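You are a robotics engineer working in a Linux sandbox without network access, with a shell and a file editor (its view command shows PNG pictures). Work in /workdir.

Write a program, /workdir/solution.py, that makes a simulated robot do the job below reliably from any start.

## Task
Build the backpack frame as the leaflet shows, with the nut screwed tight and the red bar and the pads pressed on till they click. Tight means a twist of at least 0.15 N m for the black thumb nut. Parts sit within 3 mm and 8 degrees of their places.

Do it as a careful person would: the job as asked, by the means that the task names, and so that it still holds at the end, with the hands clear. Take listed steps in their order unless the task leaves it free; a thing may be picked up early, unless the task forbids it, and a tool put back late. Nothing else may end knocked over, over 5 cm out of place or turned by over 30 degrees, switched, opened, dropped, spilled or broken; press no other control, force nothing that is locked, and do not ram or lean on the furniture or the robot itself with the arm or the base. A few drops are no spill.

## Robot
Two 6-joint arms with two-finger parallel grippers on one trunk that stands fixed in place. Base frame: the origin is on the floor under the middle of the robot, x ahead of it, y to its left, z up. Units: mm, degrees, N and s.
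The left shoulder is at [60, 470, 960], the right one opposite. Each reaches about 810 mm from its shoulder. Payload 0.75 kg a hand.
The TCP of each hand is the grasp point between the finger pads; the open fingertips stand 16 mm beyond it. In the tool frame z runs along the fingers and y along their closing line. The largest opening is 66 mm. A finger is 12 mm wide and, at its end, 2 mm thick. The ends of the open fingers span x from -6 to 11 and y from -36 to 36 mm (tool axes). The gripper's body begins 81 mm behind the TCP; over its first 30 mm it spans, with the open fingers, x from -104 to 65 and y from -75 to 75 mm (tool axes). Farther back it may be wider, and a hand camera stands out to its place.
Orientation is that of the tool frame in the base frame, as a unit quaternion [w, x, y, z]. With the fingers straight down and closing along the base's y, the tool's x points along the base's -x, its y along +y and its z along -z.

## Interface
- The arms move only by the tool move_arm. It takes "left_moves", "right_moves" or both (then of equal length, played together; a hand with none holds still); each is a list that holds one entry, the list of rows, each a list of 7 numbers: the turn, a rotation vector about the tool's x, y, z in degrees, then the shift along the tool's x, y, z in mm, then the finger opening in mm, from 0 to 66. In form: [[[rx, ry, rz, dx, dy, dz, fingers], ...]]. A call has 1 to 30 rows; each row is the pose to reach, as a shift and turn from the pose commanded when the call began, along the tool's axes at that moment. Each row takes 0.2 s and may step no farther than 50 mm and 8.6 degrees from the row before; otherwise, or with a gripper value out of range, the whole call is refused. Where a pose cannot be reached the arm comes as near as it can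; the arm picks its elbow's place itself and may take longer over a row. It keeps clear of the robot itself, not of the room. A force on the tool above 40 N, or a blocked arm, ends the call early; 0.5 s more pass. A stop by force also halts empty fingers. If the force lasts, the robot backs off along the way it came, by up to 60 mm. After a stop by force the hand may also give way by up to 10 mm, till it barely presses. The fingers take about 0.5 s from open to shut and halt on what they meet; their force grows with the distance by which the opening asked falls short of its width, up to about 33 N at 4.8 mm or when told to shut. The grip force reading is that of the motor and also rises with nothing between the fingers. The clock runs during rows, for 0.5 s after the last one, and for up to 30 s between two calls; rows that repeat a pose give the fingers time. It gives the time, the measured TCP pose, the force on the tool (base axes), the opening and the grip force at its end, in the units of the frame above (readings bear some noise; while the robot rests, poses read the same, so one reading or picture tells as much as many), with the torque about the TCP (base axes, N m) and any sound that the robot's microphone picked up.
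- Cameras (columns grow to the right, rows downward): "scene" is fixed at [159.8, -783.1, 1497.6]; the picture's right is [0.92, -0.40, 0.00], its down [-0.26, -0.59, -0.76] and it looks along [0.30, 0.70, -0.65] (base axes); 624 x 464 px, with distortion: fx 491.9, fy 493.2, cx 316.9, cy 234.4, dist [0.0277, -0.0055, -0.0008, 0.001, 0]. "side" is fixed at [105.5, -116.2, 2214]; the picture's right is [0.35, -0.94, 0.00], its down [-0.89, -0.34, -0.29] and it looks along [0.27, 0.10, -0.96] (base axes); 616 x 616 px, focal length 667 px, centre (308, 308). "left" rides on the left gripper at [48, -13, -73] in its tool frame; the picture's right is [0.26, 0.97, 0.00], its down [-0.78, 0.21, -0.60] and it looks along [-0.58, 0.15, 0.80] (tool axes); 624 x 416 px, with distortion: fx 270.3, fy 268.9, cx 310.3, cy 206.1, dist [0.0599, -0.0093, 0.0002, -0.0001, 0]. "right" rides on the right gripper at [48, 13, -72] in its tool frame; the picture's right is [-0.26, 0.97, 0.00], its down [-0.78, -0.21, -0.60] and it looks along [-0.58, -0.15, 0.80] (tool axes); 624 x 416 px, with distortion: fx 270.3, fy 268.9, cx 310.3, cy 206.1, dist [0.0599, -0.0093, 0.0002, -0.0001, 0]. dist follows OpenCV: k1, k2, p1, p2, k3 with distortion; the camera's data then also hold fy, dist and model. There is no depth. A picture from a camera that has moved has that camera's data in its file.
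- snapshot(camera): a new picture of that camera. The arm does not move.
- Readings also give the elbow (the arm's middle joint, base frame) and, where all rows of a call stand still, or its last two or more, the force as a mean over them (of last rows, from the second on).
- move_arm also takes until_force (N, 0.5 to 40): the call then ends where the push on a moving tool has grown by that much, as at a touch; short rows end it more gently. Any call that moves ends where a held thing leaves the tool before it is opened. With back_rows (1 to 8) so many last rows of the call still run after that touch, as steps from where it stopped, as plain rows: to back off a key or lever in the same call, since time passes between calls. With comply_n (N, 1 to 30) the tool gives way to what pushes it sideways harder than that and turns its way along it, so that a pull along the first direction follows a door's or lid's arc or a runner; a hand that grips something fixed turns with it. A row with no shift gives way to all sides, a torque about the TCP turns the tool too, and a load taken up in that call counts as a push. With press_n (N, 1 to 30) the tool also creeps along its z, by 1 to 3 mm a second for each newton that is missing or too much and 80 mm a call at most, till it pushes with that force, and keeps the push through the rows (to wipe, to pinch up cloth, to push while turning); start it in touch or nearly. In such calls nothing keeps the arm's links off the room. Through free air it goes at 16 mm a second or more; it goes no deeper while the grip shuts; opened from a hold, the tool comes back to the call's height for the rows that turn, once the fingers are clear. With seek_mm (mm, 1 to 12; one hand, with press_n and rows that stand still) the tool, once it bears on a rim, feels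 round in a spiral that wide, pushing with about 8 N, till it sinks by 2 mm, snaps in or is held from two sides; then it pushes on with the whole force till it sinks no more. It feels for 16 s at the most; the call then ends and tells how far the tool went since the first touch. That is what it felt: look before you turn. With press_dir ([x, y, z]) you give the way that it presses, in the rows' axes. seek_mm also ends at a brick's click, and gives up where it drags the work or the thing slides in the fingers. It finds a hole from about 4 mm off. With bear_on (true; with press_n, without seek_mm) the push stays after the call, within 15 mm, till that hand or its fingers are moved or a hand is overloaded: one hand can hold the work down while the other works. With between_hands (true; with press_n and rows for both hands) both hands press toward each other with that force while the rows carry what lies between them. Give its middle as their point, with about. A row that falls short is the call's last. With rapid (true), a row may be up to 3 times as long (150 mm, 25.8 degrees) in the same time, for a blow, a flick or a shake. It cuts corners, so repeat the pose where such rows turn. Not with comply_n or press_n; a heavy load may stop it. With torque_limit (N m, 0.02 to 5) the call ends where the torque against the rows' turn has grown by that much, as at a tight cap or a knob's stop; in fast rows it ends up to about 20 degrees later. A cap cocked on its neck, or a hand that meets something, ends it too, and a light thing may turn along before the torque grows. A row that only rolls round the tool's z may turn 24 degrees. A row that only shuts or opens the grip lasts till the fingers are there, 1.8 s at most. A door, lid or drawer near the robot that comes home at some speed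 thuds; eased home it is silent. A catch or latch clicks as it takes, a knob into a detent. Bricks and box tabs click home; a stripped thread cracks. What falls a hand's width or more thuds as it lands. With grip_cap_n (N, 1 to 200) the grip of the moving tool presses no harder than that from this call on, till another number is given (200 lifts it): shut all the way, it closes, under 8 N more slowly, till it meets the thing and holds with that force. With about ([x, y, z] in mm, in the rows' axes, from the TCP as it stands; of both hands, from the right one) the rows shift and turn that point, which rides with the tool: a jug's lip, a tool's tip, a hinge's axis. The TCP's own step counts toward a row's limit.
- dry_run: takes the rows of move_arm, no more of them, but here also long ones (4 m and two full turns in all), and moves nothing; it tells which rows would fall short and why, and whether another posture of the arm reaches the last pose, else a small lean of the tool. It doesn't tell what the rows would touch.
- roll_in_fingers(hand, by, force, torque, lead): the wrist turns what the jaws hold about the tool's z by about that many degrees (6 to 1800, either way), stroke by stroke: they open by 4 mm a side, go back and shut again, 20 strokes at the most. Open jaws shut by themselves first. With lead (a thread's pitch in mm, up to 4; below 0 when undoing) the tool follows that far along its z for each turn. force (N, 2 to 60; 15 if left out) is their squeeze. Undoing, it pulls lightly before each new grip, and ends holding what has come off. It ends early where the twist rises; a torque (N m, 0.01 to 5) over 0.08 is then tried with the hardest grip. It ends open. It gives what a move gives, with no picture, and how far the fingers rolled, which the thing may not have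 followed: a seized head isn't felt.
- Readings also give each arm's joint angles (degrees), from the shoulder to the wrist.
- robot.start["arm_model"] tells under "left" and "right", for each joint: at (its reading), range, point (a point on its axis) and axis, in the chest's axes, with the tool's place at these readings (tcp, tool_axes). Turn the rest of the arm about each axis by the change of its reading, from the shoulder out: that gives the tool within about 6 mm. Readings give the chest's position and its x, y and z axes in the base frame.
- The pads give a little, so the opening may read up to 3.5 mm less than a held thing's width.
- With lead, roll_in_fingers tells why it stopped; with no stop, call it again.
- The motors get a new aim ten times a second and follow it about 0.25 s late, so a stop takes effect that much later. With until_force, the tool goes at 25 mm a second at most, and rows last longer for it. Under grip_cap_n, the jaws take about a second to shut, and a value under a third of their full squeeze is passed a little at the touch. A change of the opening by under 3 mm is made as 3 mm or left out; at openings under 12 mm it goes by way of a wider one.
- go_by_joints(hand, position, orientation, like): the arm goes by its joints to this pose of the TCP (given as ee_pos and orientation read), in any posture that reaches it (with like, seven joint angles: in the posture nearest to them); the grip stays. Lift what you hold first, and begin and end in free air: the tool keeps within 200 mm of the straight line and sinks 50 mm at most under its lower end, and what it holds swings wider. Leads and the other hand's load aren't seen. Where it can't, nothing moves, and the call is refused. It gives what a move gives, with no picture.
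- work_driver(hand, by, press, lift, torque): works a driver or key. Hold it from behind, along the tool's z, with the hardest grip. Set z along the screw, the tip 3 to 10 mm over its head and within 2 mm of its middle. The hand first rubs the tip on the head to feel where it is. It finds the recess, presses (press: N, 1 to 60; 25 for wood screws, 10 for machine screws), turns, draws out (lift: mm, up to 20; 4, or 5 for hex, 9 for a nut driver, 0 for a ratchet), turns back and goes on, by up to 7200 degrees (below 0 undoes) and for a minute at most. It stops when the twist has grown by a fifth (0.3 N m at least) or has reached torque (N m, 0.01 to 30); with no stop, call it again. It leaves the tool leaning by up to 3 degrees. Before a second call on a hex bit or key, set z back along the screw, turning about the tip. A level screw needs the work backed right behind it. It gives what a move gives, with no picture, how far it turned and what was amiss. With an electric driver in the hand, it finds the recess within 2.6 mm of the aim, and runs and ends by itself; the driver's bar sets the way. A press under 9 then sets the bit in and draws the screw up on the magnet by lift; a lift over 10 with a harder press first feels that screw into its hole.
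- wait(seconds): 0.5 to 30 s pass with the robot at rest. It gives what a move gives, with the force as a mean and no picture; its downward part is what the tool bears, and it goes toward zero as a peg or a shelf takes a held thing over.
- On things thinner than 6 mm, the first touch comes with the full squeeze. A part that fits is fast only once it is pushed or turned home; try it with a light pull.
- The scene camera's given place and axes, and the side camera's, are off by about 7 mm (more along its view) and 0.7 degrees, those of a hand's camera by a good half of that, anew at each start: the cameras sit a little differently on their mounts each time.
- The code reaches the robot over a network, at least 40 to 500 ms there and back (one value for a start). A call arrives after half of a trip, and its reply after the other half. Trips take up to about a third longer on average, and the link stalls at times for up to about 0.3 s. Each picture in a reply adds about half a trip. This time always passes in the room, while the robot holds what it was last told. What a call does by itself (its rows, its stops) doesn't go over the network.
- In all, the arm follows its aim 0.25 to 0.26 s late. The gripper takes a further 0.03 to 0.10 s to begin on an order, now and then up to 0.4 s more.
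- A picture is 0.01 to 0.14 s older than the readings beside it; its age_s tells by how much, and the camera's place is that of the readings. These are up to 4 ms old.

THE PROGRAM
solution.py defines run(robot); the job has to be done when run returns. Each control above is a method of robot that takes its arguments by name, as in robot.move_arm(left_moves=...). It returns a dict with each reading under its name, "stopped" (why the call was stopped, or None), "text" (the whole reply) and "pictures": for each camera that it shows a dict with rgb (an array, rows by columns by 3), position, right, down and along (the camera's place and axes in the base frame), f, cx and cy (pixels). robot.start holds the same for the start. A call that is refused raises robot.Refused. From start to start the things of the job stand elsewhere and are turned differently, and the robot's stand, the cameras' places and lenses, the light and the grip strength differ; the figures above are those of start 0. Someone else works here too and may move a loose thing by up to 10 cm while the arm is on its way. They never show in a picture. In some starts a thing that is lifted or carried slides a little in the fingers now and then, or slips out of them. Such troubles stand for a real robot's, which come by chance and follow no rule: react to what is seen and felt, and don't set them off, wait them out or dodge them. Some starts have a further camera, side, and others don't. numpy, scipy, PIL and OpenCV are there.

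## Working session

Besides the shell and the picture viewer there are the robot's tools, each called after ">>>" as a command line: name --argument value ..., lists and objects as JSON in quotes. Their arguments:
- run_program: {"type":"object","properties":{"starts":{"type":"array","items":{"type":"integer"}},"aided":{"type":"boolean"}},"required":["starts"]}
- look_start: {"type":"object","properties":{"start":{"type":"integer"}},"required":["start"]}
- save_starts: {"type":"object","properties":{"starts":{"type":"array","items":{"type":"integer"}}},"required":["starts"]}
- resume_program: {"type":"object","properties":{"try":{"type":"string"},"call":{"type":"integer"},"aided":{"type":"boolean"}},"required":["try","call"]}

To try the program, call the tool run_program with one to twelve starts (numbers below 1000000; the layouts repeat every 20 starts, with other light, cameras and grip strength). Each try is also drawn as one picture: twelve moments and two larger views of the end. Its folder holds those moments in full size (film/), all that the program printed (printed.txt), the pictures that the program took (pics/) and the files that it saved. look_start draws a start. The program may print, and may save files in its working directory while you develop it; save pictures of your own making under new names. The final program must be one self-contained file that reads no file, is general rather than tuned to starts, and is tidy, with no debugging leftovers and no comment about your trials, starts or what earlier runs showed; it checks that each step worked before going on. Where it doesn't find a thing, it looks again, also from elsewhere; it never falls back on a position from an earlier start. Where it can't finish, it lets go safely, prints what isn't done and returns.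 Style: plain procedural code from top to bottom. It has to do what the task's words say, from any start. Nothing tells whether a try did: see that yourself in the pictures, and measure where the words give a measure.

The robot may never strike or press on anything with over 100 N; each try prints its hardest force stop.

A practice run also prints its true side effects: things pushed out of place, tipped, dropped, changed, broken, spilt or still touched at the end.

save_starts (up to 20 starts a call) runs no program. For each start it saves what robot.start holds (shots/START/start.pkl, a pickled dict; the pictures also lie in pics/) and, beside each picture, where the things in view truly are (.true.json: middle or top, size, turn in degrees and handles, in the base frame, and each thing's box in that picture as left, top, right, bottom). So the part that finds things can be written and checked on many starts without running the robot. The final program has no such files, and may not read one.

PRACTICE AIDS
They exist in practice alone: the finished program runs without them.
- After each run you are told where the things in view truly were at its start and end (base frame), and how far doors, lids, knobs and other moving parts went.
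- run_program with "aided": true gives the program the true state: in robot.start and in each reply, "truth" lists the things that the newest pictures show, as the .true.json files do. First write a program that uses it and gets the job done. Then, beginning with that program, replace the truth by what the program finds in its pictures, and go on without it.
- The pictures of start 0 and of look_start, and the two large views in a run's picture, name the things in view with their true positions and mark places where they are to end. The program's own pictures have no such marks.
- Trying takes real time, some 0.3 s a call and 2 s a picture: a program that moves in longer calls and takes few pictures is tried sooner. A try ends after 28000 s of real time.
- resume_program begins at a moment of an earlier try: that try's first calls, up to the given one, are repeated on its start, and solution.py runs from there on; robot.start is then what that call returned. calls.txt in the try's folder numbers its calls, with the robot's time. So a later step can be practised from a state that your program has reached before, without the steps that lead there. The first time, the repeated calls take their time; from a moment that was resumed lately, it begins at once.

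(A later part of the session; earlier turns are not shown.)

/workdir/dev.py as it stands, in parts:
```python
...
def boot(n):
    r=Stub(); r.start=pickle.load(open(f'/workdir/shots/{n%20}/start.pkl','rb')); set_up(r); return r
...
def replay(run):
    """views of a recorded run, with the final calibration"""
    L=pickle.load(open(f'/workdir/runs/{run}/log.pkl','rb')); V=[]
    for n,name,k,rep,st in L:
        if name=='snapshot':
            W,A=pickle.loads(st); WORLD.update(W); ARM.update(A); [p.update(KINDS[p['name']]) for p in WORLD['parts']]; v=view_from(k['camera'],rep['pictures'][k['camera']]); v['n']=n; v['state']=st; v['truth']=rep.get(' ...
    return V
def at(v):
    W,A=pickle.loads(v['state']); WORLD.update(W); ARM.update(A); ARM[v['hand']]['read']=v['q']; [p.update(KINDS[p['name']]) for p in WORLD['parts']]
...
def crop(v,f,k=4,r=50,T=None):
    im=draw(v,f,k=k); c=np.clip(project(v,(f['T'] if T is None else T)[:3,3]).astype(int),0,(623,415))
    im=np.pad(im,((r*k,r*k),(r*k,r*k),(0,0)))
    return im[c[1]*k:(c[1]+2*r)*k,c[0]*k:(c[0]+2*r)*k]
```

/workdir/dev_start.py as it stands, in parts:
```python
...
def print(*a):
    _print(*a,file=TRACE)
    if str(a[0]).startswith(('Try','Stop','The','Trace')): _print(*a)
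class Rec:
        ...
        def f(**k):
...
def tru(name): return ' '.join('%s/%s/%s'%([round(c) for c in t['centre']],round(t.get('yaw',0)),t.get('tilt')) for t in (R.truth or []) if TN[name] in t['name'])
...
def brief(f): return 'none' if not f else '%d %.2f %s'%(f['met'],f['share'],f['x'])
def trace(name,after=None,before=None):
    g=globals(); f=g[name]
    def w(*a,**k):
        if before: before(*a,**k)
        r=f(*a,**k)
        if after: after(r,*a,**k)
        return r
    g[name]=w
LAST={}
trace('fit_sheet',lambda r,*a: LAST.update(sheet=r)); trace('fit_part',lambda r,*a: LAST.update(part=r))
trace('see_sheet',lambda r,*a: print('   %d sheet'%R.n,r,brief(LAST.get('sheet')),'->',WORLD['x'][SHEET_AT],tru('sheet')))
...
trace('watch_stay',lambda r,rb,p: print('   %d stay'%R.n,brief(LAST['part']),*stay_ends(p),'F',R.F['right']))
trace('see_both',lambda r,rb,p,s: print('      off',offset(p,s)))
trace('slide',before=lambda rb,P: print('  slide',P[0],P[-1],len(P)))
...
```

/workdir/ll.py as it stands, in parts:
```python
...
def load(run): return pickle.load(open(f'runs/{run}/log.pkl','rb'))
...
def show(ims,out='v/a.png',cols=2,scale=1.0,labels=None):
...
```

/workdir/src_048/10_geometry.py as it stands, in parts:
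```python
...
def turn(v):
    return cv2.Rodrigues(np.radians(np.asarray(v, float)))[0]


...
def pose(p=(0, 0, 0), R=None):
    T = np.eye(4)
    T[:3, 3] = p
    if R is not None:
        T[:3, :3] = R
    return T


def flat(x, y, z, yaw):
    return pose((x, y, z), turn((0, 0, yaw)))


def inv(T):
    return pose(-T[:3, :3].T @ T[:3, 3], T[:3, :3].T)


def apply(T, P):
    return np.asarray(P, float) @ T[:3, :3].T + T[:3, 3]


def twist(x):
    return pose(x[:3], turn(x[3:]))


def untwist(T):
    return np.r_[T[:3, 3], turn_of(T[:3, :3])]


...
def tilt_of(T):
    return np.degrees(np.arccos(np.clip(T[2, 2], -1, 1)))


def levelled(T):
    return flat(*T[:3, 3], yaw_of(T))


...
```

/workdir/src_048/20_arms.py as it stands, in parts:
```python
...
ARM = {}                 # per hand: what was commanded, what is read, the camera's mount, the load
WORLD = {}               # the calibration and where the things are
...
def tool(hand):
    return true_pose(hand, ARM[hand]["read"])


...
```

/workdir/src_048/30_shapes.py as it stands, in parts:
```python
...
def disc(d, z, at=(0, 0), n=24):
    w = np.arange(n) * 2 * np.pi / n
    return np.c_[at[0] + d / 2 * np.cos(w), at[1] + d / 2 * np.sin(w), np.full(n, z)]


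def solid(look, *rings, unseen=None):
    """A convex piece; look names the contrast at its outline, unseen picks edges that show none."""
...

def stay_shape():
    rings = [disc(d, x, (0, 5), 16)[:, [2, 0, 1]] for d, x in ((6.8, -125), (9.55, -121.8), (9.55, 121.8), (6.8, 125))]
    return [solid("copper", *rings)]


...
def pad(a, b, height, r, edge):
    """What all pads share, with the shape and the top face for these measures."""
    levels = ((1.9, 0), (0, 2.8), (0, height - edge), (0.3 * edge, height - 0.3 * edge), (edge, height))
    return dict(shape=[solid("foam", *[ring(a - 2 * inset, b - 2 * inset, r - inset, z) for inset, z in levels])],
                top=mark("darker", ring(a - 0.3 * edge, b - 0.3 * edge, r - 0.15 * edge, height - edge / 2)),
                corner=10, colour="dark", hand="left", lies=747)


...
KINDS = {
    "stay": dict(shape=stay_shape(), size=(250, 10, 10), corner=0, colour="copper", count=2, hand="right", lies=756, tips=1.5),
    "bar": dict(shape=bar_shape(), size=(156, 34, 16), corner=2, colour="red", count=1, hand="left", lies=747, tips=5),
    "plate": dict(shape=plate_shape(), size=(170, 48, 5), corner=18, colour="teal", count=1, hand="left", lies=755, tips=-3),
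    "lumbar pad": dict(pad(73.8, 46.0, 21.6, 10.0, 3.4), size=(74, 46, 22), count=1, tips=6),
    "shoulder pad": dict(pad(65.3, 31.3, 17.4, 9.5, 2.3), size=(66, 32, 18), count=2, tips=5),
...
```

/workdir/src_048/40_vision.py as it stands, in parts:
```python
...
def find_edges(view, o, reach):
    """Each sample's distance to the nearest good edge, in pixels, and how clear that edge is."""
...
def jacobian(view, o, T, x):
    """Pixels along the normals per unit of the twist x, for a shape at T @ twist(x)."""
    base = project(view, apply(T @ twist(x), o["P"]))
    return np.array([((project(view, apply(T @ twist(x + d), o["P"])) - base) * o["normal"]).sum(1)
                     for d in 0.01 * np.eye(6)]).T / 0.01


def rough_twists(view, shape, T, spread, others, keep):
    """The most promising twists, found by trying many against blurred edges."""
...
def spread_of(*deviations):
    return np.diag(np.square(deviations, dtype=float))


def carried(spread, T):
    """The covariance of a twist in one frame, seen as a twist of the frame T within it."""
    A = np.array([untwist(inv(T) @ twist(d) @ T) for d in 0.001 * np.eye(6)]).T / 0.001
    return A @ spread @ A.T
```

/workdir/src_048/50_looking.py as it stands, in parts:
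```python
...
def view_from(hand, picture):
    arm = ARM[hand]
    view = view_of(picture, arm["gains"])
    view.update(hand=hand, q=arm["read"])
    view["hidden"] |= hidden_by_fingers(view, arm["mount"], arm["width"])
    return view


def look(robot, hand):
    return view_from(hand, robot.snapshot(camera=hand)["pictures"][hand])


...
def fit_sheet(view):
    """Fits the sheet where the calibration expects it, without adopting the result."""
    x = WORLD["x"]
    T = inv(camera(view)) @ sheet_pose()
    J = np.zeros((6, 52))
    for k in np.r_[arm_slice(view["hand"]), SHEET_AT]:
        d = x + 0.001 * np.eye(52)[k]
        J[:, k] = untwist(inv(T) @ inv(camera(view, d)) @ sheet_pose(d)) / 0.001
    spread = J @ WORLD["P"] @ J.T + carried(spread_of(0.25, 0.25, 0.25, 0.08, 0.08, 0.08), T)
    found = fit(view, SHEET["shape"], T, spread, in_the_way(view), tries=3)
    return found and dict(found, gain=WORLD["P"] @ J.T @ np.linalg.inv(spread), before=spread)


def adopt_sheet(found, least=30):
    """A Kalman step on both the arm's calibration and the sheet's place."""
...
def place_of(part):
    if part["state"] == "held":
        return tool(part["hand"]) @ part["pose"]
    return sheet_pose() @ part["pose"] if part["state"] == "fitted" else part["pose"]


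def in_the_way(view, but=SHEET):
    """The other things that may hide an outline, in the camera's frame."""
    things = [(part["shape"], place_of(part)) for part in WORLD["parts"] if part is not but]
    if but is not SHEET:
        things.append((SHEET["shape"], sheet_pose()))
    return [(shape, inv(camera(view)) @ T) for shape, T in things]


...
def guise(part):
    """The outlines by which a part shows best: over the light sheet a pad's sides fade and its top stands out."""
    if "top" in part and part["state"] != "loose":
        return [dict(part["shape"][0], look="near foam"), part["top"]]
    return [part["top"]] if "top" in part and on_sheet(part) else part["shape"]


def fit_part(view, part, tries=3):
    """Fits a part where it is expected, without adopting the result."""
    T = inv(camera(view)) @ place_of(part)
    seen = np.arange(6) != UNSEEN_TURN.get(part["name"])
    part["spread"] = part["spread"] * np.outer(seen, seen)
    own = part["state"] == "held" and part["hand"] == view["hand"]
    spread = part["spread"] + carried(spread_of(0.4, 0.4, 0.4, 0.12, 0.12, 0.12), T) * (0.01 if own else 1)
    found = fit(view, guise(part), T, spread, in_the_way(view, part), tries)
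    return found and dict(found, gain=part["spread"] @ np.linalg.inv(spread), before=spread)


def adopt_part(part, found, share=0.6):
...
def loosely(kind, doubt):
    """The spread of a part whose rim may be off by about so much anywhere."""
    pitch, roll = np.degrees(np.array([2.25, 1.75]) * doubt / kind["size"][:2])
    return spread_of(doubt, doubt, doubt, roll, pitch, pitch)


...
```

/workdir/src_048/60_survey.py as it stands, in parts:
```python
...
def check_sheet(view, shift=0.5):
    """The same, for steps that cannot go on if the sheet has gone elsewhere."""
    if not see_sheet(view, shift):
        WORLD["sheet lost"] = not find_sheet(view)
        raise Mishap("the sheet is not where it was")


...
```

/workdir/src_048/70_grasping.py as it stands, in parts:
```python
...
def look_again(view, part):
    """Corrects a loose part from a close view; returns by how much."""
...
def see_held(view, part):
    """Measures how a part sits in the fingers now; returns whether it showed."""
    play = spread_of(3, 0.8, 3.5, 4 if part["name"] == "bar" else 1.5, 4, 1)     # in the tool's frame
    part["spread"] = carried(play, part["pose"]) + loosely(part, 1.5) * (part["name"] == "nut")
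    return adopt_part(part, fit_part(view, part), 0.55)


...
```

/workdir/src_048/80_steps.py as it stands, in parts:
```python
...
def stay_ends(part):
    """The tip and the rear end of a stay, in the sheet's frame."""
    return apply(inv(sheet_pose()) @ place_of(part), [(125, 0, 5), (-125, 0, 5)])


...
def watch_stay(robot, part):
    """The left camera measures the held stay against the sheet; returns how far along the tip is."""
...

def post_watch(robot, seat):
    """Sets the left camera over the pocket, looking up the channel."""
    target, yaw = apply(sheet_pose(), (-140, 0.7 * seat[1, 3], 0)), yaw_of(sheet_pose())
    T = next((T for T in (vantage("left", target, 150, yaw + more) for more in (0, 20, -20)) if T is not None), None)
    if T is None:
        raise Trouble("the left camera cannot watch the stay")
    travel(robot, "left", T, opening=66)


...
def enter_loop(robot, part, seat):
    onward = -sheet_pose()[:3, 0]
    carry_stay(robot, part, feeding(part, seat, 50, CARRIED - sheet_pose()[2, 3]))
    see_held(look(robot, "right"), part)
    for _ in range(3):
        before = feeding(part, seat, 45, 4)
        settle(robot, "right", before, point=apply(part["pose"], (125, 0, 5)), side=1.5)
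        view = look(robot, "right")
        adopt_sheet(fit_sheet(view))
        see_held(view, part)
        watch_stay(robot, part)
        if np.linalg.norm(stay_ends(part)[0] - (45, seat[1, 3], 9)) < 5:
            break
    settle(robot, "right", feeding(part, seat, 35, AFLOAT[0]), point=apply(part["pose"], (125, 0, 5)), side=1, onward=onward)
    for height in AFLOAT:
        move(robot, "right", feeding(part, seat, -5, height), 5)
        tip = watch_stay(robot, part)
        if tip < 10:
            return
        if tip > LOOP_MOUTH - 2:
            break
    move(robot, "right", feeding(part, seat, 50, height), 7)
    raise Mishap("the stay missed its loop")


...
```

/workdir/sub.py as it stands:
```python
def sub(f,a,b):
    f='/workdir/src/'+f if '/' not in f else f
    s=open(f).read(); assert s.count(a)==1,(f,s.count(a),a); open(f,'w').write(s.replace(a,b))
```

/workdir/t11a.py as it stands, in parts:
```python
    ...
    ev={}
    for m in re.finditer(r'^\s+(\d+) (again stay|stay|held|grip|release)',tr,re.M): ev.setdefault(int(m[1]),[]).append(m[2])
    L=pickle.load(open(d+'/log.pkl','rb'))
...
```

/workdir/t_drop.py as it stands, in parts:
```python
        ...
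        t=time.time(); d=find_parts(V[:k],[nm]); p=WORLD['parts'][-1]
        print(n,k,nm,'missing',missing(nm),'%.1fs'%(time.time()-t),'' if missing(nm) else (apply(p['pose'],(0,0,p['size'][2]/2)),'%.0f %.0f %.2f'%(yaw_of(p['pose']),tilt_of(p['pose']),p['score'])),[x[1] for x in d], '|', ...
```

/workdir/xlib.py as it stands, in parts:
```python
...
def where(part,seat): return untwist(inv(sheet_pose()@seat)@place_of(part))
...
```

```bash
cd /workdir && mkdir -p ss && python - <<'E'
import pickle
for r,s in pickle.load(open('stayseq.pkl','rb')): pickle.dump(s,open(f'ss/{r}.pkl','wb'))
E
rm stayseq.pkl
cat > t11.py <<'E'
# chains of stay views: on the stand, then held
exec(open('dev.py').read())
import os
from multiprocessing import Pool
if len(sys.argv)>1: exec(open(sys.argv[1]).read())
def mk(e):
    W,A=pickle.loads(e['st']); WORLD.update(W); ARM.update(A); [p.update(KINDS[p['name']]) for p in WORLD['parts']]
    return view_from(e['cam'],e['pic'])
def err(p,e):
    c=apply(place_of(p),(0,0,5)); t=min(e['truth'],key=lambda t:np.linalg.norm(np.subtract(t['centre'],c)),default=None)
    if not t: return np.full(3,np.nan)
    d=levelled(place_of(p))[:3,:3].T@(c-t['centre']); return d
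def one(f):
    seq=pickle.load(open(f,'rb')); out=[]; i=0
    while i<len(seq):
        e=seq[i]
        if 'again stay' in e['e'] and not e['held']:
            j=i
            while j+1<len(seq) and 'again stay' in seq[j+1]['e'] and seq[j+1]['n']-seq[j]['n']<4: j+=1
            if j>i and j+1<len(seq) and seq[j+1]['held']:
                keep=None
                for k in range(i,j+1):
                    v=mk(seq[k]); ps=[p for p in WORLD['parts'] if p['name']=='stay' and p['state']=='loose']
                    p=min(ps,key=lambda p:np.linalg.norm((p['pose']-tool('right'))[:2,3]) if keep is None else np.linalg.norm((p['pose']-keep[0])[:2,3])) if keep is not None else min(ps,key=lambda p:np.linalg.norm(apply(p['pose'],(-105,0,5))[:2]-apply(tool('right'),(10,0,77))[:2]))
                    if keep is not None:
                        T=keep[0]
                        if T[:3,0]@p['pose'][:3,0]<0: T=T@flat(0,0,0,180)
                        p.update(pose=T,spread=keep[1])
                    try: look_again(v,p)
                    except Mishap: pass
                    keep=(p['pose'].copy(),p['spread'].copy())
                out.append(('stand',seq[i]['n'],err(p,seq[j]),tilt_of(p['pose'])))
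            i=j+1
        elif 'held' in e['e'] and i+2<len(seq) and 'held' in seq[i+1]['e'] and 'stay' in seq[i+2]['e']:
            keep=None
            for k in (i,i+1,i+2):
                v=mk(seq[k]); p=ARM['right']['holds']
                if keep is not None: p.update(pose=keep[0],spread=keep[1])
                if k==i+1: adopt_sheet(fit_sheet(v))
                if k<i+2: see_held(v,p)
                else:
                    er=err(p,seq[k])
                    globals()['look']=lambda *a: v
                    try: watch_stay(None,p,*([True] if 'FIRST' in globals() else []))
                    except Mishap: pass
                keep=(p['pose'].copy(),p['spread'].copy())
            out.append(('held',seq[i]['n'],err(p,seq[i+2]),er[2]))
            i+=3
        else: i+=1
    return f,out
boot(0)
with Pool(2) as P: R=P.map(one,sorted(glob.glob('ss/*.pkl')))
for kind in ('stand','held'):
    A=[(f[3:-4],o[1],o[2],o[3]) for f,out in R for o in out if o[0]==kind]
    E=np.array([a[2] for a in A]); X=np.array([a[3] for a in A])
    print(kind,len(A),'mean',np.nanmean(E,0),'sd',np.nanstd(E,0),'extra',np.nanmean(X).round(2),np.nanstd(X).round(2))
    for a in sorted(A,key=lambda a:-abs(a[2][2]))[:8]: print('   ',a[0],a[1],a[2],'%.1f'%a[3])
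E
time OMP_NUM_THREADS=1 python t11.py
```

```text
stand 97 mean [ 0.62 -1.40  0.05] sd [ 4.04  3.46  2.06] extra 0.99 0.74
    048_start95 237 [-0.45  0.87 -7.17] 3.1
    048_start95 140 [-0.08  0.70 -6.74] 3.0
    042_start82 47 [ 7.59 -3.71 -6.15] 3.6
    048_start95 110 [-0.56  0.52 -5.16] 3.6
    034_start59 55 [-5.04 -3.12 -4.86] 2.7
    035_start71 92 [ 2.03  3.43 -4.16] 2.3
    034_start34 158 [ 2.62  1.47  3.80] 0.1
    042_start80 84 [-1.20  0.50 -3.71] 2.0
held 53 mean [-2.05 -0.58 -0.92] sd [ 2.96  2.86  1.75] extra -0.88 1.92
    048_start95 214 [-0.76 -1.67 -7.53] -7.6
    048_start95 183 [-1.23 -0.55 -6.74] -6.8
    048_start95 121 [-1.28 -0.97 -6.36] -6.4
    048_start95 154 [-0.54 -0.37 -4.46] -4.6
    048_start99 60 [-6.08  1.14 -3.17] -3.3
    042_start82 62 [-3.56 -3.99 -3.05] -2.8
    042_start81 58 [ 1.98 -4.10 -2.30] -2.5
    045_start90 113 [-4.16 -2.78 -1.30] -2.1
real	0m25.171s
user	0m45.207s
sys	0m0.631s
```

```bash
cd /workdir && cat > var1.py <<'E'
BLOOM=0.5
def refine(view, shape, T, spread, others, x):
    prior = np.linalg.inv(spread)
    for reach in (8, 5, 3, 2, 2):
        o = outline(view, shape, T @ twist(x), others)
        if len(o["P"]) < 8:
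            return None
        (off, clear), J, step = find_edges(view, o, reach), np.c_[jacobian(view, o, T, x), BLOOM * (o["look"] == "copper")], np.zeros(7)
        for scale in (reach, reach / 2, reach / 3, reach / 3):
            w = clear * o["weight"] / (1 + ((off - J @ step) / scale) ** 2) ** 2 / (reach / 2) ** 2
            information = J.T @ (w[:, None] * J) + np.pad(prior,(0,1)) + np.diag(np.eye(7)[6])
            step = np.linalg.solve(information, J.T @ (w * off) - np.r_[prior @ x,0])
        x = x + step[:6]
    met = (np.abs(off - J @ step) < 1.0) * clear * o["weight"]
    return dict(T=T @ twist(x), x=x, met=met.sum(), share=met.sum() / o["weight"].sum(), surprise=x @ prior @ x,
                spread=np.linalg.inv(information)[:6,:6],bloom=step[6]*BLOOM)
E
cat > var2.py <<'E'
FIRST=1
def watch_stay(robot, part, first=False):
    view = look(robot, "left")
    check_sheet(view, 2)
    part["spread"] = carried(spread_of(1.5, 2, 1.2, 0, 2.5, 1), pose((100, 0, 0)))
    adopt_part(part, fit_part(view, part))
    return stay_ends(part)[0, 0]
E
cat > var3.py <<'E'
_outline=outline
def outline(view, shape, T, others=(), gap=5.0):
    o=_outline(view, shape, T, others, gap)
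    o['weight']=o['weight']*np.where((o['look']=='copper')&(np.abs(o['P'][:,0])>121.9),ENDW,1)
    return o
ENDW=3
E
cat var1.py var2.py > var12.py; cat var1.py var2.py var3.py > var123.py;  cat var2.py var3.py > var23.py
for v in var1 var2 var12 var23 var123; do echo "=== $v"; OMP_NUM_THREADS=1 python t11.py $v.py; done
```

```text
=== var1
stand 97 mean [ 0.62 -1.52  0.75] sd [ 4.00  3.45  2.12] extra 0.97 0.6
    048_start95 110 [-0.73  1.30 -9.11] 3.2
    048_start95 237 [-0.01  1.13 -8.61] 2.9
    048_start95 140 [ 0.40  0.96 -8.43] 2.8
    034_start34 158 [ 2.68  1.35  4.46] 0.0
    034_start59 55 [-4.99 -3.27 -3.71] 2.5
    035_start73 100 [-1.52 -3.45  3.08] 0.8
    039_start72 111 [-1.70 -4.70  2.89] 1.1
    039_start75 66 [-0.43 -0.91  2.89] 1.2
held 53 mean [-1.97 -0.55 -0.70] sd [ 2.92  2.86  1.78] extra -0.7 1.95
    048_start95 214 [-0.89 -1.62 -7.48] -7.5
    048_start95 121 [-1.26 -1.07 -7.03] -7.0
    048_start95 183 [-1.32 -0.45 -6.47] -6.5
    048_start95 154 [-0.50 -0.36 -4.55] -4.6
    042_start82 62 [-3.36 -3.98 -3.18] -3.3
    042_start84 59 [-1.86 -1.65  1.22] 1.5
    045_start90 113 [-4.01 -2.69 -1.17] -2.0
    045_start91 58 [ 0.15  0.99 -1.09] -1.9
=== var2
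stand 97 mean [ 0.62 -1.40  0.05] sd [ 4.04  3.46  2.06] extra 0.99 0.74
    048_start95 237 [-0.45  0.87 -7.17] 3.1
    048_start95 140 [-0.08  0.70 -6.74] 3.0
    042_start82 47 [ 7.59 -3.71 -6.15] 3.6
    048_start95 110 [-0.56  0.52 -5.16] 3.6
    034_start59 55 [-5.04 -3.12 -4.86] 2.7
    035_start71 92 [ 2.03  3.43 -4.16] 2.3
    034_start34 158 [ 2.62  1.47  3.80] 0.1
    042_start80 84 [-1.20  0.50 -3.71] 2.0
held 53 mean [-1.94 -0.55 -0.45] sd [ 2.92  2.88  1.39] extra -0.88 1.92
    048_start95 214 [-0.76 -1.81 -7.64] -7.6
    048_start95 183 [-1.27 -0.24 -4.89] -6.8
    048_start95 121 [-1.34 -0.61 -4.01] -6.4
    042_start84 59 [-1.86 -1.50  1.18] 1.3
    048_start99 60 [-6.27  1.14 -1.01] -3.3
    045_start91 58 [ 0.69  1.04 -1.01] -2.0
    045_start90 113 [-3.50 -2.75 -1.00] -2.1
    045_start89 61 [-2.18 -0.34 -0.94] -0.3
=== var12
stand 97 mean [ 0.62 -1.52  0.75] sd [ 4.00  3.45  2.12] extra 0.97 0.6
    048_start95 110 [-0.73  1.30 -9.11] 3.2
    048_start95 237 [-0.01  1.13 -8.61] 2.9
    048_start95 140 [ 0.40  0.96 -8.43] 2.8
    034_start34 158 [ 2.68  1.35  4.46] 0.0
    034_start59 55 [-4.99 -3.27 -3.71] 2.5
    035_start73 100 [-1.52 -3.45  3.08] 0.8
    039_start72 111 [-1.70 -4.70  2.89] 1.1
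    039_start75 66 [-0.43 -0.91  2.89] 1.2
held 53 mean [-1.93 -0.54 -0.41] sd [ 2.98  2.87  1.32] extra -0.7 1.95
    048_start95 214 [-0.95 -1.42 -6.12] -7.5
    048_start95 121 [-1.30 -0.94 -5.15] -7.0
    048_start95 183 [-1.35 -0.23 -4.91] -6.5
    042_start84 59 [-1.96 -1.38  1.27] 1.5
    045_start90 113 [-3.44 -2.70 -0.98] -2.0
    045_start91 58 [ 0.62  1.08 -0.95] -1.9
    048_start97 106 [ 6.84 -6.17 -0.82] -0.8
    045_start92 58 [-2.86  1.50 -0.79] -1.0
=== var23
stand 97 mean [ 0.52 -1.44  0.37] sd [ 3.96  3.46  1.82] extra 0.77 0.53
    048_start95 237 [-0.46  0.86 -7.13] 3.1
    048_start95 140 [-0.07  0.70 -6.70] 2.9
    048_start95 110 [-0.49  0.35 -4.26] 3.1
    034_start34 158 [ 2.61  1.47  3.85] 0.2
    042_start80 84 [-1.20  0.48 -3.62] 1.9
    045_start89 49 [-0.63 -2.22  2.83] 0.7
    045_start88 107 [ -1.24 -12.98   2.78] 0.8
    034_start46 123 [-0.08 -2.65  2.66] 1.1
held 53 mean [-1.87 -0.50 -0.29] sd [ 2.90  2.88  0.73] extra -0.96 1.82
    048_start95 121 [-1.32 -0.65 -4.13] -6.5
    045_start91 58 [ 0.87  1.06 -1.14] -2.5
    042_start84 59 [-1.80 -1.54  1.10] 1.2
    045_start90 113 [-3.39 -2.77 -1.01] -1.8
    045_start89 61 [-2.13 -0.35 -0.98] -0.3
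    045_start92 58 [-2.85  1.45 -0.91] -1.3
    048_start97 106 [ 6.92 -6.23 -0.90] -1.0
    048_start95 72 [-1.64  0.07 -0.81] -2.7
=== var123
stand 97 mean [ 0.56 -1.56  0.98] sd [ 3.95  3.44  2.01] extra 0.82 0.46
    048_start95 237 [-0.02  1.13 -8.59] 2.9
    048_start95 140 [ 0.40  0.95 -8.40] 2.8
    048_start95 110 [-0.67  1.12 -8.03] 2.5
    034_start34 158 [ 2.67  1.33  4.54] 0.1
    035_start73 100 [-1.48 -3.57  3.79] 0.9
    035_start73 61 [-1.02 -3.43  3.38] 0.8
    039_start72 111 [-1.69 -4.71  2.96] 1.1
    039_start75 66 [-0.42 -0.92  2.93] 1.1
held 53 mean [-1.91 -0.49 -0.26] sd [ 2.97  2.88  0.85] extra -0.78 1.89
    048_start95 121 [-1.26 -0.93 -5.15] -7.0
    042_start84 59 [-1.94 -1.43  1.20] 1.4
    045_start90 113 [-3.48 -2.73 -1.12] -3.2
    045_start91 58 [ 0.67  1.07 -1.02] -2.1
    045_start92 58 [-2.86  1.50 -0.86] -1.2
    048_start97 106 [ 6.88 -6.17 -0.85] -0.8
    048_start96 105 [-1.67  5.37 -0.84] -2.5
    048_start94 73 [-0.13  1.11 -0.81] -0.6
```

```bash
cd /workdir && cat > var4.py <<'E'
def fit(view, shape, T, spread, others=(), tries=2):
    starts = [np.zeros(6)] + rough_twists(view, shape, T, spread, others, tries)
    if shape[0]['look']=='copper':
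        starts += [untwist(pose((-110,0,0)) @ pose(R=turn((0,a,0))) @ pose((110,0,0))) for a in (-4.5,-3,-1.5,1.5,3,4.5)]
    found = [f for f in (refine(view, shape, T, spread, others, x) for x in starts) if f]
    return max(found, key=lambda f: f["met"] * f["share"] - 0.3 * f["surprise"], default=None)
E
cat var2.py var3.py var4.py > var234.py; cat var3.py var4.py > var34.py;  cat var2.py var4.py > var24.py; cat var1.py var2.py var3.py var4.py > var1234.py
for v in var24 var34 var234 var1234; do echo "=== $v"; OMP_NUM_THREADS=1 python t11.py $v.py; done
```

```text
=== var24
stand 97 mean [ 0.61 -1.38 -0.06] sd [ 4.05  3.46  2.10] extra 1.06 0.81
    048_start95 237 [-0.45  0.87 -7.17] 3.1
    048_start95 140 [-0.08  0.70 -6.75] 3.0
    042_start82 47 [ 7.75 -3.69 -6.44] 3.6
    048_start95 110 [-0.56  0.53 -5.18] 3.6
    034_start59 55 [-5.04 -3.11 -4.87] 2.7
    035_start71 92 [ 2.03  3.47 -4.48] 2.5
    048_start95 59 [-0.21 -0.27 -3.95] 2.1
    034_start34 158 [ 2.62  1.47  3.80] 0.1
held 53 mean [-1.94 -0.52 -0.31] sd [ 2.95  2.89  1.37] extra -0.73 2.16
    048_start95 214 [-0.91 -2.31 -9.52] -9.5
    042_start84 59 [-1.87 -1.55  1.20] 1.3
    045_start91 58 [ 0.70  1.06 -1.01] -2.1
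    045_start90 113 [-3.49 -2.76 -1.00] -2.1
    048_start95 249 [-0.47  0.25  0.97] 0.6
    045_start89 61 [-2.18 -0.34 -0.85] -0.3
    045_start92 58 [-2.92  1.45 -0.80] -1.0
    048_start98 106 [-0.84  3.92  0.77] 1.0
=== var34
stand 97 mean [ 0.54 -1.43  0.30] sd [ 3.97  3.46  1.83] extra 0.82 0.6
    048_start95 237 [-0.46  0.85 -7.11] 3.1
    048_start95 140 [-0.07  0.70 -6.70] 2.9
    048_start95 110 [-0.50  0.36 -4.33] 3.1
    034_start34 158 [ 2.61  1.47  3.86] 0.2
    042_start80 84 [-1.20  0.49 -3.66] 1.9
    045_start89 49 [-0.64 -2.22  2.83] 0.7
    045_start88 107 [ -1.24 -12.98   2.78] 0.8
    034_start46 123 [-0.08 -2.65  2.66] 1.1
held 53 mean [-2.09 -0.64 -0.98] sd [ 2.93  2.88  1.86] extra -1.11 2.06
    048_start95 214 [-0.79 -2.33 -9.61] -9.6
    048_start95 183 [-1.16 -0.50 -6.66] -6.7
    048_start95 121 [-1.21 -0.87 -5.97] -6.0
    048_start95 154 [-0.44 -0.41 -4.59] -4.7
    048_start160 112 [-1.08 -0.73 -3.19] -3.3
    042_start84 106 [-2.83 -2.05 -2.93] -2.8
    048_start95 72 [-2.64  0.02 -1.37] -2.7
    045_start91 58 [ 0.07  0.93 -1.31] -2.5
=== var234
stand 97 mean [ 0.54 -1.43  0.30] sd [ 3.97  3.46  1.83] extra 0.82 0.6
    048_start95 237 [-0.46  0.85 -7.11] 3.1
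    048_start95 140 [-0.07  0.70 -6.70] 2.9
    048_start95 110 [-0.50  0.36 -4.33] 3.1
    034_start34 158 [ 2.61  1.47  3.86] 0.2
    042_start80 84 [-1.20  0.49 -3.66] 1.9
    045_start89 49 [-0.64 -2.22  2.83] 0.7
    045_start88 107 [ -1.24 -12.98   2.78] 0.8
    034_start46 123 [-0.08 -2.65  2.66] 1.1
held 53 mean [-1.89 -0.48 -0.22] sd [ 2.91  2.88  0.49] extra -1.11 2.06
    045_start91 58 [ 0.84  1.06 -1.13] -2.5
    042_start84 59 [-1.81 -1.53  1.10] 1.2
    045_start90 113 [-3.40 -2.75 -1.03] -1.8
    045_start89 61 [-2.13 -0.35 -0.98] -0.3
    045_start92 58 [-2.85  1.45 -0.91] -1.3
    048_start97 106 [ 6.91 -6.24 -0.89] -0.9
    048_start95 72 [-1.62  0.07 -0.82] -2.7
    048_start96 105 [-1.74  5.38 -0.81] -2.5
=== var1234
stand 97 mean [ 0.56 -1.55  0.93] sd [ 3.95  3.44  2.06] extra 0.84 0.51
    048_start95 110 [-0.73  1.28 -8.93] 3.0
    048_start95 237 [-0.02  1.13 -8.59] 2.9
    048_start95 140 [ 0.41  0.96 -8.41] 2.8
    034_start34 158 [ 2.67  1.33  4.54] 0.1
    035_start73 100 [-1.48 -3.57  3.78] 0.9
    035_start73 61 [-1.02 -3.44  3.38] 0.8
    039_start75 66 [-0.42 -0.92  2.96] 1.2
    039_start72 111 [-1.69 -4.71  2.96] 1.1
held 53 mean [-1.87 -0.47 -0.16] sd [ 2.98  2.88  0.51] extra -0.89 2.11
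    042_start84 59 [-1.94 -1.54  1.23] 1.4
    045_start90 113 [-3.48 -2.72 -1.11] -3.2
    045_start91 58 [ 0.66  1.06 -0.97] -2.1
    048_start99 106 [-6.74  0.44 -0.90] -2.9
    045_start89 61 [-2.25 -0.33 -0.87] -0.0
    045_start92 58 [-2.85  1.50 -0.85] -1.2
    048_start96 105 [-1.67  5.37 -0.85] -2.4
    048_start97 106 [ 6.84 -6.17 -0.83] -0.7
```

```bash
cd /workdir && cat > var5.py <<'E'
FIRST=1
import os
X0=float(os.environ.get('X0',60)); PS=float(os.environ.get('PS',2.5)); MS=int(os.environ.get('MS',0))
TIP=[solid("copper", *[disc(d, x, (0, 5), 16)[:, [2, 0, 1]] for d, x in ((9.55, X0), (9.55, 121.8), (6.8, 125))], unseen=lambda E: E[:,:,0].max(1)<X0+1)]
_fit=fit
def fit(view, shape, T, spread, others=(), tries=2):
    starts = [np.zeros(6)] + rough_twists(view, shape, T, spread, others, tries)
    if shape is TIP and MS:
        starts += [untwist(pose((-110,0,0)) @ pose(R=turn((0,a,0))) @ pose((110,0,0))) for a in (-4.5,-3,-1.5,1.5,3,4.5)]
    found = [f for f in (refine(view, shape, T, spread, others, x) for x in starts) if f]
    return max(found, key=lambda f: f["met"] * f["share"] - 0.3 * f["surprise"], default=None)
def watch_stay(robot, part, first=False):
    view = look(robot, "left")
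    check_sheet(view, 2)
    part["spread"] = carried(spread_of(1.5, 2, 1.2, 0, PS, 1), pose((100, 0, 0)))
    part['shape']=TIP
    adopt_part(part, fit_part(view, part))
    part['shape']=KINDS['stay']['shape']
    return stay_ends(part)[0, 0]
E
for e in "X0=60 MS=0" "X0=60 MS=1" "X0=85 MS=0" "X0=85 MS=1" "X0=85 MS=0 PS=3.5"; do echo "=== $e"; env $e OMP_NUM_THREADS=1 python t11.py var5.py | grep -A5 ^held; done
```

```text
=== X0=60 MS=0
held 53 mean [-1.90 -0.55 -0.34] sd [ 2.92  2.90  1.32] extra -0.88 1.92
    048_start95 214 [-0.76 -1.81 -7.64] -7.6
    048_start95 121 [-1.31 -1.09 -5.06] -6.4
    042_start84 59 [-1.82 -1.26  1.23] 1.3
    048_start99 60 [-6.23  1.19 -0.97] -3.3
    045_start91 58 [ 0.73  1.12 -0.96] -2.0
=== X0=60 MS=1
held 53 mean [-1.91 -0.53 -0.24] sd [ 2.92  2.90  1.14] extra -0.88 1.92
    048_start95 214 [-0.76 -1.81 -7.64] -7.6
    042_start84 59 [-1.82 -1.26  1.20] 1.3
    048_start99 60 [-6.23  1.19 -0.97] -3.3
    045_start91 58 [ 0.73  1.12 -0.96] -2.0
    045_start90 113 [-3.46 -2.82 -0.95] -2.1
=== X0=85 MS=0
held 53 mean [-1.89 -0.51 -0.20] sd [ 2.92  2.90  1.00] extra -0.88 1.92
    048_start95 121 [-1.28 -1.47 -6.37] -6.4
    042_start84 59 [-1.83 -1.24  1.22] 1.3
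    048_start99 60 [-6.24  1.28 -0.97] -3.3
    045_start91 58 [ 0.73  1.15 -0.96] -2.0
    045_start90 113 [-3.45 -2.83 -0.94] -2.1
=== X0=85 MS=1
held 53 mean [-1.90 -0.48 -0.07] sd [ 2.92  2.90  0.51] extra -0.88 1.92
    042_start84 59 [-1.83 -1.24  1.22] 1.3
    048_start99 60 [-6.24  1.29 -0.97] -3.3
    045_start91 58 [ 0.73  1.14 -0.95] -2.0
    045_start90 113 [-3.45 -2.83 -0.94] -2.1
    048_start98 106 [-0.77  3.86  0.87] 1.0
=== X0=85 MS=0 PS=3.5
held 53 mean [-1.88 -0.50 -0.20] sd [ 2.92  2.90  1.00] extra -0.88 1.92
    048_start95 121 [-1.28 -1.47 -6.37] -6.4
    042_start84 59 [-1.83 -1.23  1.22] 1.3
    048_start99 60 [-6.21  1.28 -0.97] -3.3
    045_start91 58 [ 0.74  1.14 -0.96] -2.0
    045_start90 113 [-3.43 -2.83 -0.94] -2.1
```

```bash
cd /workdir && python - <<'E'
from sub import sub
sub('40_vision.py','''def fit(view, shape, T, spread, others=(), tries=2):
    """The shape's pose in the camera frame near T, given the covariance spread of its twist; None if out of sight."""
    starts = [np.zeros(6)] + rough_twists(view, shape, T, spread, others, tries)
''','''def fit(view, shape, T, spread, others=(), tries=3, guesses=()):
    """The shape's pose in the camera frame near T, given the covariance spread of its twist; None if out of sight."""
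    starts = [np.zeros(6), *guesses, *rough_twists(view, shape, T, spread, others, tries)]
''')
sub('50_looking.py','in_the_way(view), tries=3)','in_the_way(view))')
sub('50_looking.py','def fit_part(view, part, tries=3):','def fit_part(view, part, shape=None, guesses=()):')
sub('50_looking.py','fit(view, guise(part), T, spread, in_the_way(view, part), tries)','fit(view, shape or guise(part), T, spread, in_the_way(view, part), guesses=guesses)')
sub('30_shapes.py','''def stay_shape():
    rings = [disc(d, x, (0, 5), 16)[:, [2, 0, 1]] for d, x in ((6.8, -125), (9.55, -121.8), (9.55, 121.8), (6.8, 125))]
    return [solid("copper", *rings)]
''','''def stay_shape(cut=-np.inf):
    """The whole rod, or its tip from x = cut on."""
    rings = [disc(d, max(x, cut), (0, 5), 16)[:, [2, 0, 1]] for d, x in ((6.8, -125), (9.55, -121.8), (9.55, 121.8), (6.8, 125))]
    return [solid("copper", *rings, unseen=lambda E: E[:, :, 0].max(1) <= cut)]
''')
sub('80_steps.py','''def post_watch(robot, seat):''','''def sight_tip(robot, part):
    """The held stay's sides hardly tell how it is pitched, but the left camera's sight of its tip does."""
    view, grip = look(robot, "left"), pose((-100, 0, 0))
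    check_sheet(view, 2)
    part["spread"] = carried(spread_of(1.5, 2, 1.2, 0, 2.5, 1), inv(grip))
    pitches = [untwist(grip @ twist((0, 0, 0, 0, angle, 0)) @ inv(grip)) for angle in np.linspace(-4.5, 4.5, 8)]
    adopt_part(part, fit_part(view, part, stay_shape(85), pitches))


def post_watch(robot, seat):''')
sub('80_steps.py','''        see_held(view, part)
        watch_stay(robot, part)
''','''        see_held(view, part)
        sight_tip(robot, part)
''')
sub('/workdir/dev_start.py','''trace('see_both',''','''trace('sight_tip',lambda r,rb,p: print('   %d stay'%R.n,brief(LAST['part']),*stay_ends(p),'tip sighted',tru('stay')))
trace('see_both',''')
sub('/workdir/dev_start.py',"trace('fit_part',lambda r,*a: LAST.update(part=r))","trace('fit_part',lambda r,*a,**k: LAST.update(part=r))")
E
cat > var6.py <<'E'
FIRST=1
def watch_stay(r,p,f): sight_tip(r,p)
E
OMP_NUM_THREADS=1 python t11.py var6.py | grep -A5 ^held; ./pr.sh runs/048_start95 230 | awk 'NR>230' | head -40
```

```text
held 53 mean [-1.90 -0.48 -0.07] sd [ 2.92  2.90  0.51] extra -0.88 1.92
    042_start84 59 [-1.83 -1.23  1.20] 1.3
    048_start99 60 [-6.24  1.28 -0.97] -3.3
    045_start91 58 [ 0.73  1.15 -0.95] -2.0
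    045_start90 113 [-3.45 -2.83 -0.94] -2.1
    048_start98 106 [-0.77  3.86  0.87] 1.0
   528 release [ 61.8  27.4   0.3]/-180.0/0.2
==== shoulder pad
checkpoint job7 530 t 1058.7
   533 again shoulder pad 61 0.81 [ 1.6 -0.4 -0.9  1.1  1.3 -0.2] 1.9 [ 377.7  471.2  750.9]/162.2/30.3 | [457, 86, 753]/-126/0 [377, 466, 757]/163/0
   540 grip miss [ 0.8  1.1  0.3] open 48 lean 30 w 35.2 q5 126
   542 held True 121 0.71 [ 1.0 -1.3 -8.9 -0.0 -0.4 -0.3] X [ 9.8 -1.2 28.9] [ 0.5  0.0] w 35.2 | [457, 86, 753]/-126/0 [378, 466, 803]/162/0
   < 544 move_arm ['stopped in row 9 (left hand): the held thing left the tool; the commanded pose is now the measured one'] w 0.0 65.5
Trying again: the shoulder pad slipped out of the fingers
  survey left 2 
     shoulder pad [ 384.0  310.4  743.1]/16.9/2.2 0.93
   555 again shoulder pad 71 0.97 [ 0.0 -0.3 -1.7  0.7 -0.0  0.4] 1.7 [ 384.1  310.2  741.4]/17.4/2.6 | [457, 86, 753]/-126/0 [385, 310, 749]/-163/180
   558 grip miss [ 1.4  0.9  0.2] open 48 lean 0 w 30.8 q5 -45
   560 held True 114 0.89 [-0.3  0.2 -2.5  0.2 -1.7  0.1] X [  2.5   0.2  25.3] [ 0.0 -0.2] w 30.8 | [457, 86, 753]/-126/0 [385, 309, 798]/-163/180
   562 sheet True 99 0.91 [ 0.2  0.3 -0.1 -0.0  0.0  0.2] -> [ 470.9  152.4  742.8 -125.2] [470, 152, 755]/-125/0
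   562 held True 118 0.91 [ 0.1  0.1 -0.3  0.4  0.0  0.1] X [  2.5   0.3  25.6] [ 0.0 -0.6] w 30.8 | [457, 86, 753]/-126/0 [411, 117, 799]/54/180
      off [ 1.0 -1.0 45.7  0.3 -0.1 -0.0]
   565 sheet True 69 0.88 [ 0.3 -0.3 -0.1 -0.0  0.0 -0.1] -> [ 470.6  152.2  742.8 -125.2] [470, 152, 755]/-125/0
   565 held True 106 0.82 [ 0.0  0.1  0.0  0.2 -0.0  0.2] X [  2.5   0.4  25.6] [ 0.1 -0.8] w 30.8 | [457, 86, 753]/-126/0 [413, 116, 765]/54/179
      off [ 0.3  0.6 12.5  0.3 -0.3 -0.1]
   570 lowered [ 0.2  1.4  8.1  0.4  0.2 -0.4] F [-4.5  4.4 13.7] q5 78
Trying again: the shoulder pad did not click
   574 held True 114 0.91 [-0.0 -0.2 -3.6 -0.1  0.1 -0.0] X [  2.5   0.3  29.1] [-0.1 -0.7] w 30.8 | [457, 86, 753]/-126/0 [414, 114, 797]/54/180
   576 sheet True 104 0.92 [-0.1  0.5 -0.1 -0.0  0.0  0.0] -> [ 471.1  151.9  742.8 -125.2] [471, 152, 755]/-125/0
   576 held True 114 0.91 [-0.1  0.0  0.2  0.1  0.3 -0.1] X [  2.6   0.3  28.9] [-0.4 -0.7] w 30.8 | [457, 86, 753]/-126/0 [412, 117, 800]/54/179
      off [ 0.4 -0.9 47.6 -0.0  0.3 -0.3]
   578 sheet True 69 0.88 [-0.2 -0.2  0.1 -0.0  0.0  0.1] -> [ 471.1  152.0  742.8 -125.2] [471, 152, 755]/-125/0
   578 held True 108 0.87 [ 0.1  0.1 -0.1  0.1 -0.1  0.3] X [  2.5   0.4  29.0] [-0.3 -0.8] w 30.8 | [457, 86, 753]/-126/0 [412, 116, 765]/55/179
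      off [ 0.7 -0.2 12.2  0.2 -0.1  0.1]
   580 lowered [ 0.6  0.9  7.8  0.7 -0.2  0.0] F [-3.5  4.4 15.5] q5 79
Trying again: the shoulder pad did not click
   584 held True 121 0.93 [-0.1 -0.0  2.3  0.1 -0.0 -0.0] X [  2.6   0.4  26.7] [-0.3 -1.0] w 30.8 | [457, 86, 753]/-126/0 [413, 115, 802]/55/180
   586 sheet True 105 0.91 [ 0.6  0.0  0.2 -0.0  0.0  0.0] -> [ 470.8  151.6  742.9 -125.1] [471, 152, 755]/-125/0
   586 held True 114 0.89 [-0.0 -0.0  0.0 -0.1  0.1 -0.1] X [  2.6   0.3  26.6] [-0.3 -0.9] w 30.8 | [457, 86, 753]/-126/0 [413, 116, 800]/54/179
      off [-0.3  0.1 47.8 -0.0  0.2 -0.5]
   590 sheet True 68 0.89 [-0.5  0.2  0.1 -0.0  0.0  0.1] -> [ 471.1  151.7  742.9 -125.1] [471, 152, 755]/-125/0
   590 held True 107 0.84 [-0.0  0.2  0.1  0.3  0.1  0.1] X [  2.6   0.5  26.5] [-0.5 -1.1] w 30.8 | [457, 86, 753]/-126/0 [412, 116, 765]/55/179
      off [ 0.1 -0.7 12.0  0.2  0.1  0.1]
   597 lowered [ 0.6  1.5  7.9  0.3 -0.4  0.1] F [-3.6  4.1 16.5] q5 79
Trying again: the shoulder pad did not click
   603 release [  -8.5 -133.4   -1.4]/5.0/0.5
```

```bash
cd /workdir && cat > t.py <<'E'
exec(open('dev.py').read())
boot(95)
V=replay('048_start95')
ims=[];lab=[]
sv=[v for v in V if v['hand']=='left' and v['n']<40][-4:]
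print([v['n'] for v in sv])
v533=[v for v in V if v['n']==533][0]
at(v533)
p=[p for p in WORLD['parts'] if p['name']=='shoulder pad' and p['state']=='loose'][0]
T0=p['pose'].copy()
for v in sv+[v533]:
    for T in (T0,flat(378,468,748,163)):
        p['pose']=T.copy(); p['spread']=loosely(p,2.5)
        f=fit_part(v,p)
        if f:
            print(v['n'],'%.0f %.2f'%(f['met'],f['share']),f['x'],tilt_of(T@twist(f['x'])))
            ims.append(crop(v,f,k=4,r=50 if v['n']<100 else 80)); lab.append('%d %.2f'%(v['n'],f['share']))
ims=[cv2.resize(i,(400,400)) for i in ims]
ll.show(ims,cols=4,labels=lab)
E
python t.py
```

```text
[27, 29, 31, 33]
29 13 0.83 [ 0.46 -0.12 -0.24  1.15  0.78  0.40] 30.19349207791661
29 13 0.82 [ 0.08  1.09 -0.02 -0.21  0.86 -0.96] 0.8827218916420346
31 35 0.99 [ 0.41 -0.90  0.28 -1.31 -0.32 -0.01] 32.61021799631928
31 34 0.97 [-0.13  1.77  1.23  0.77  0.13 -0.37] 0.7846352502787886
33 25 0.71 [ 0.45  0.07 -0.56 -3.63  0.24  0.20] 34.94922081317844
33 25 0.71 [ 0.15  1.12  0.03 -2.21  0.25  0.01] 2.2262997760803516
533 62 0.81 [ 1.57 -0.38 -0.95  0.94  1.26 -0.15] 30.41576856000971
533 74 0.98 [ 1.44  1.94  0.67  1.77 -1.07 -0.18] 2.0677863295299233
```

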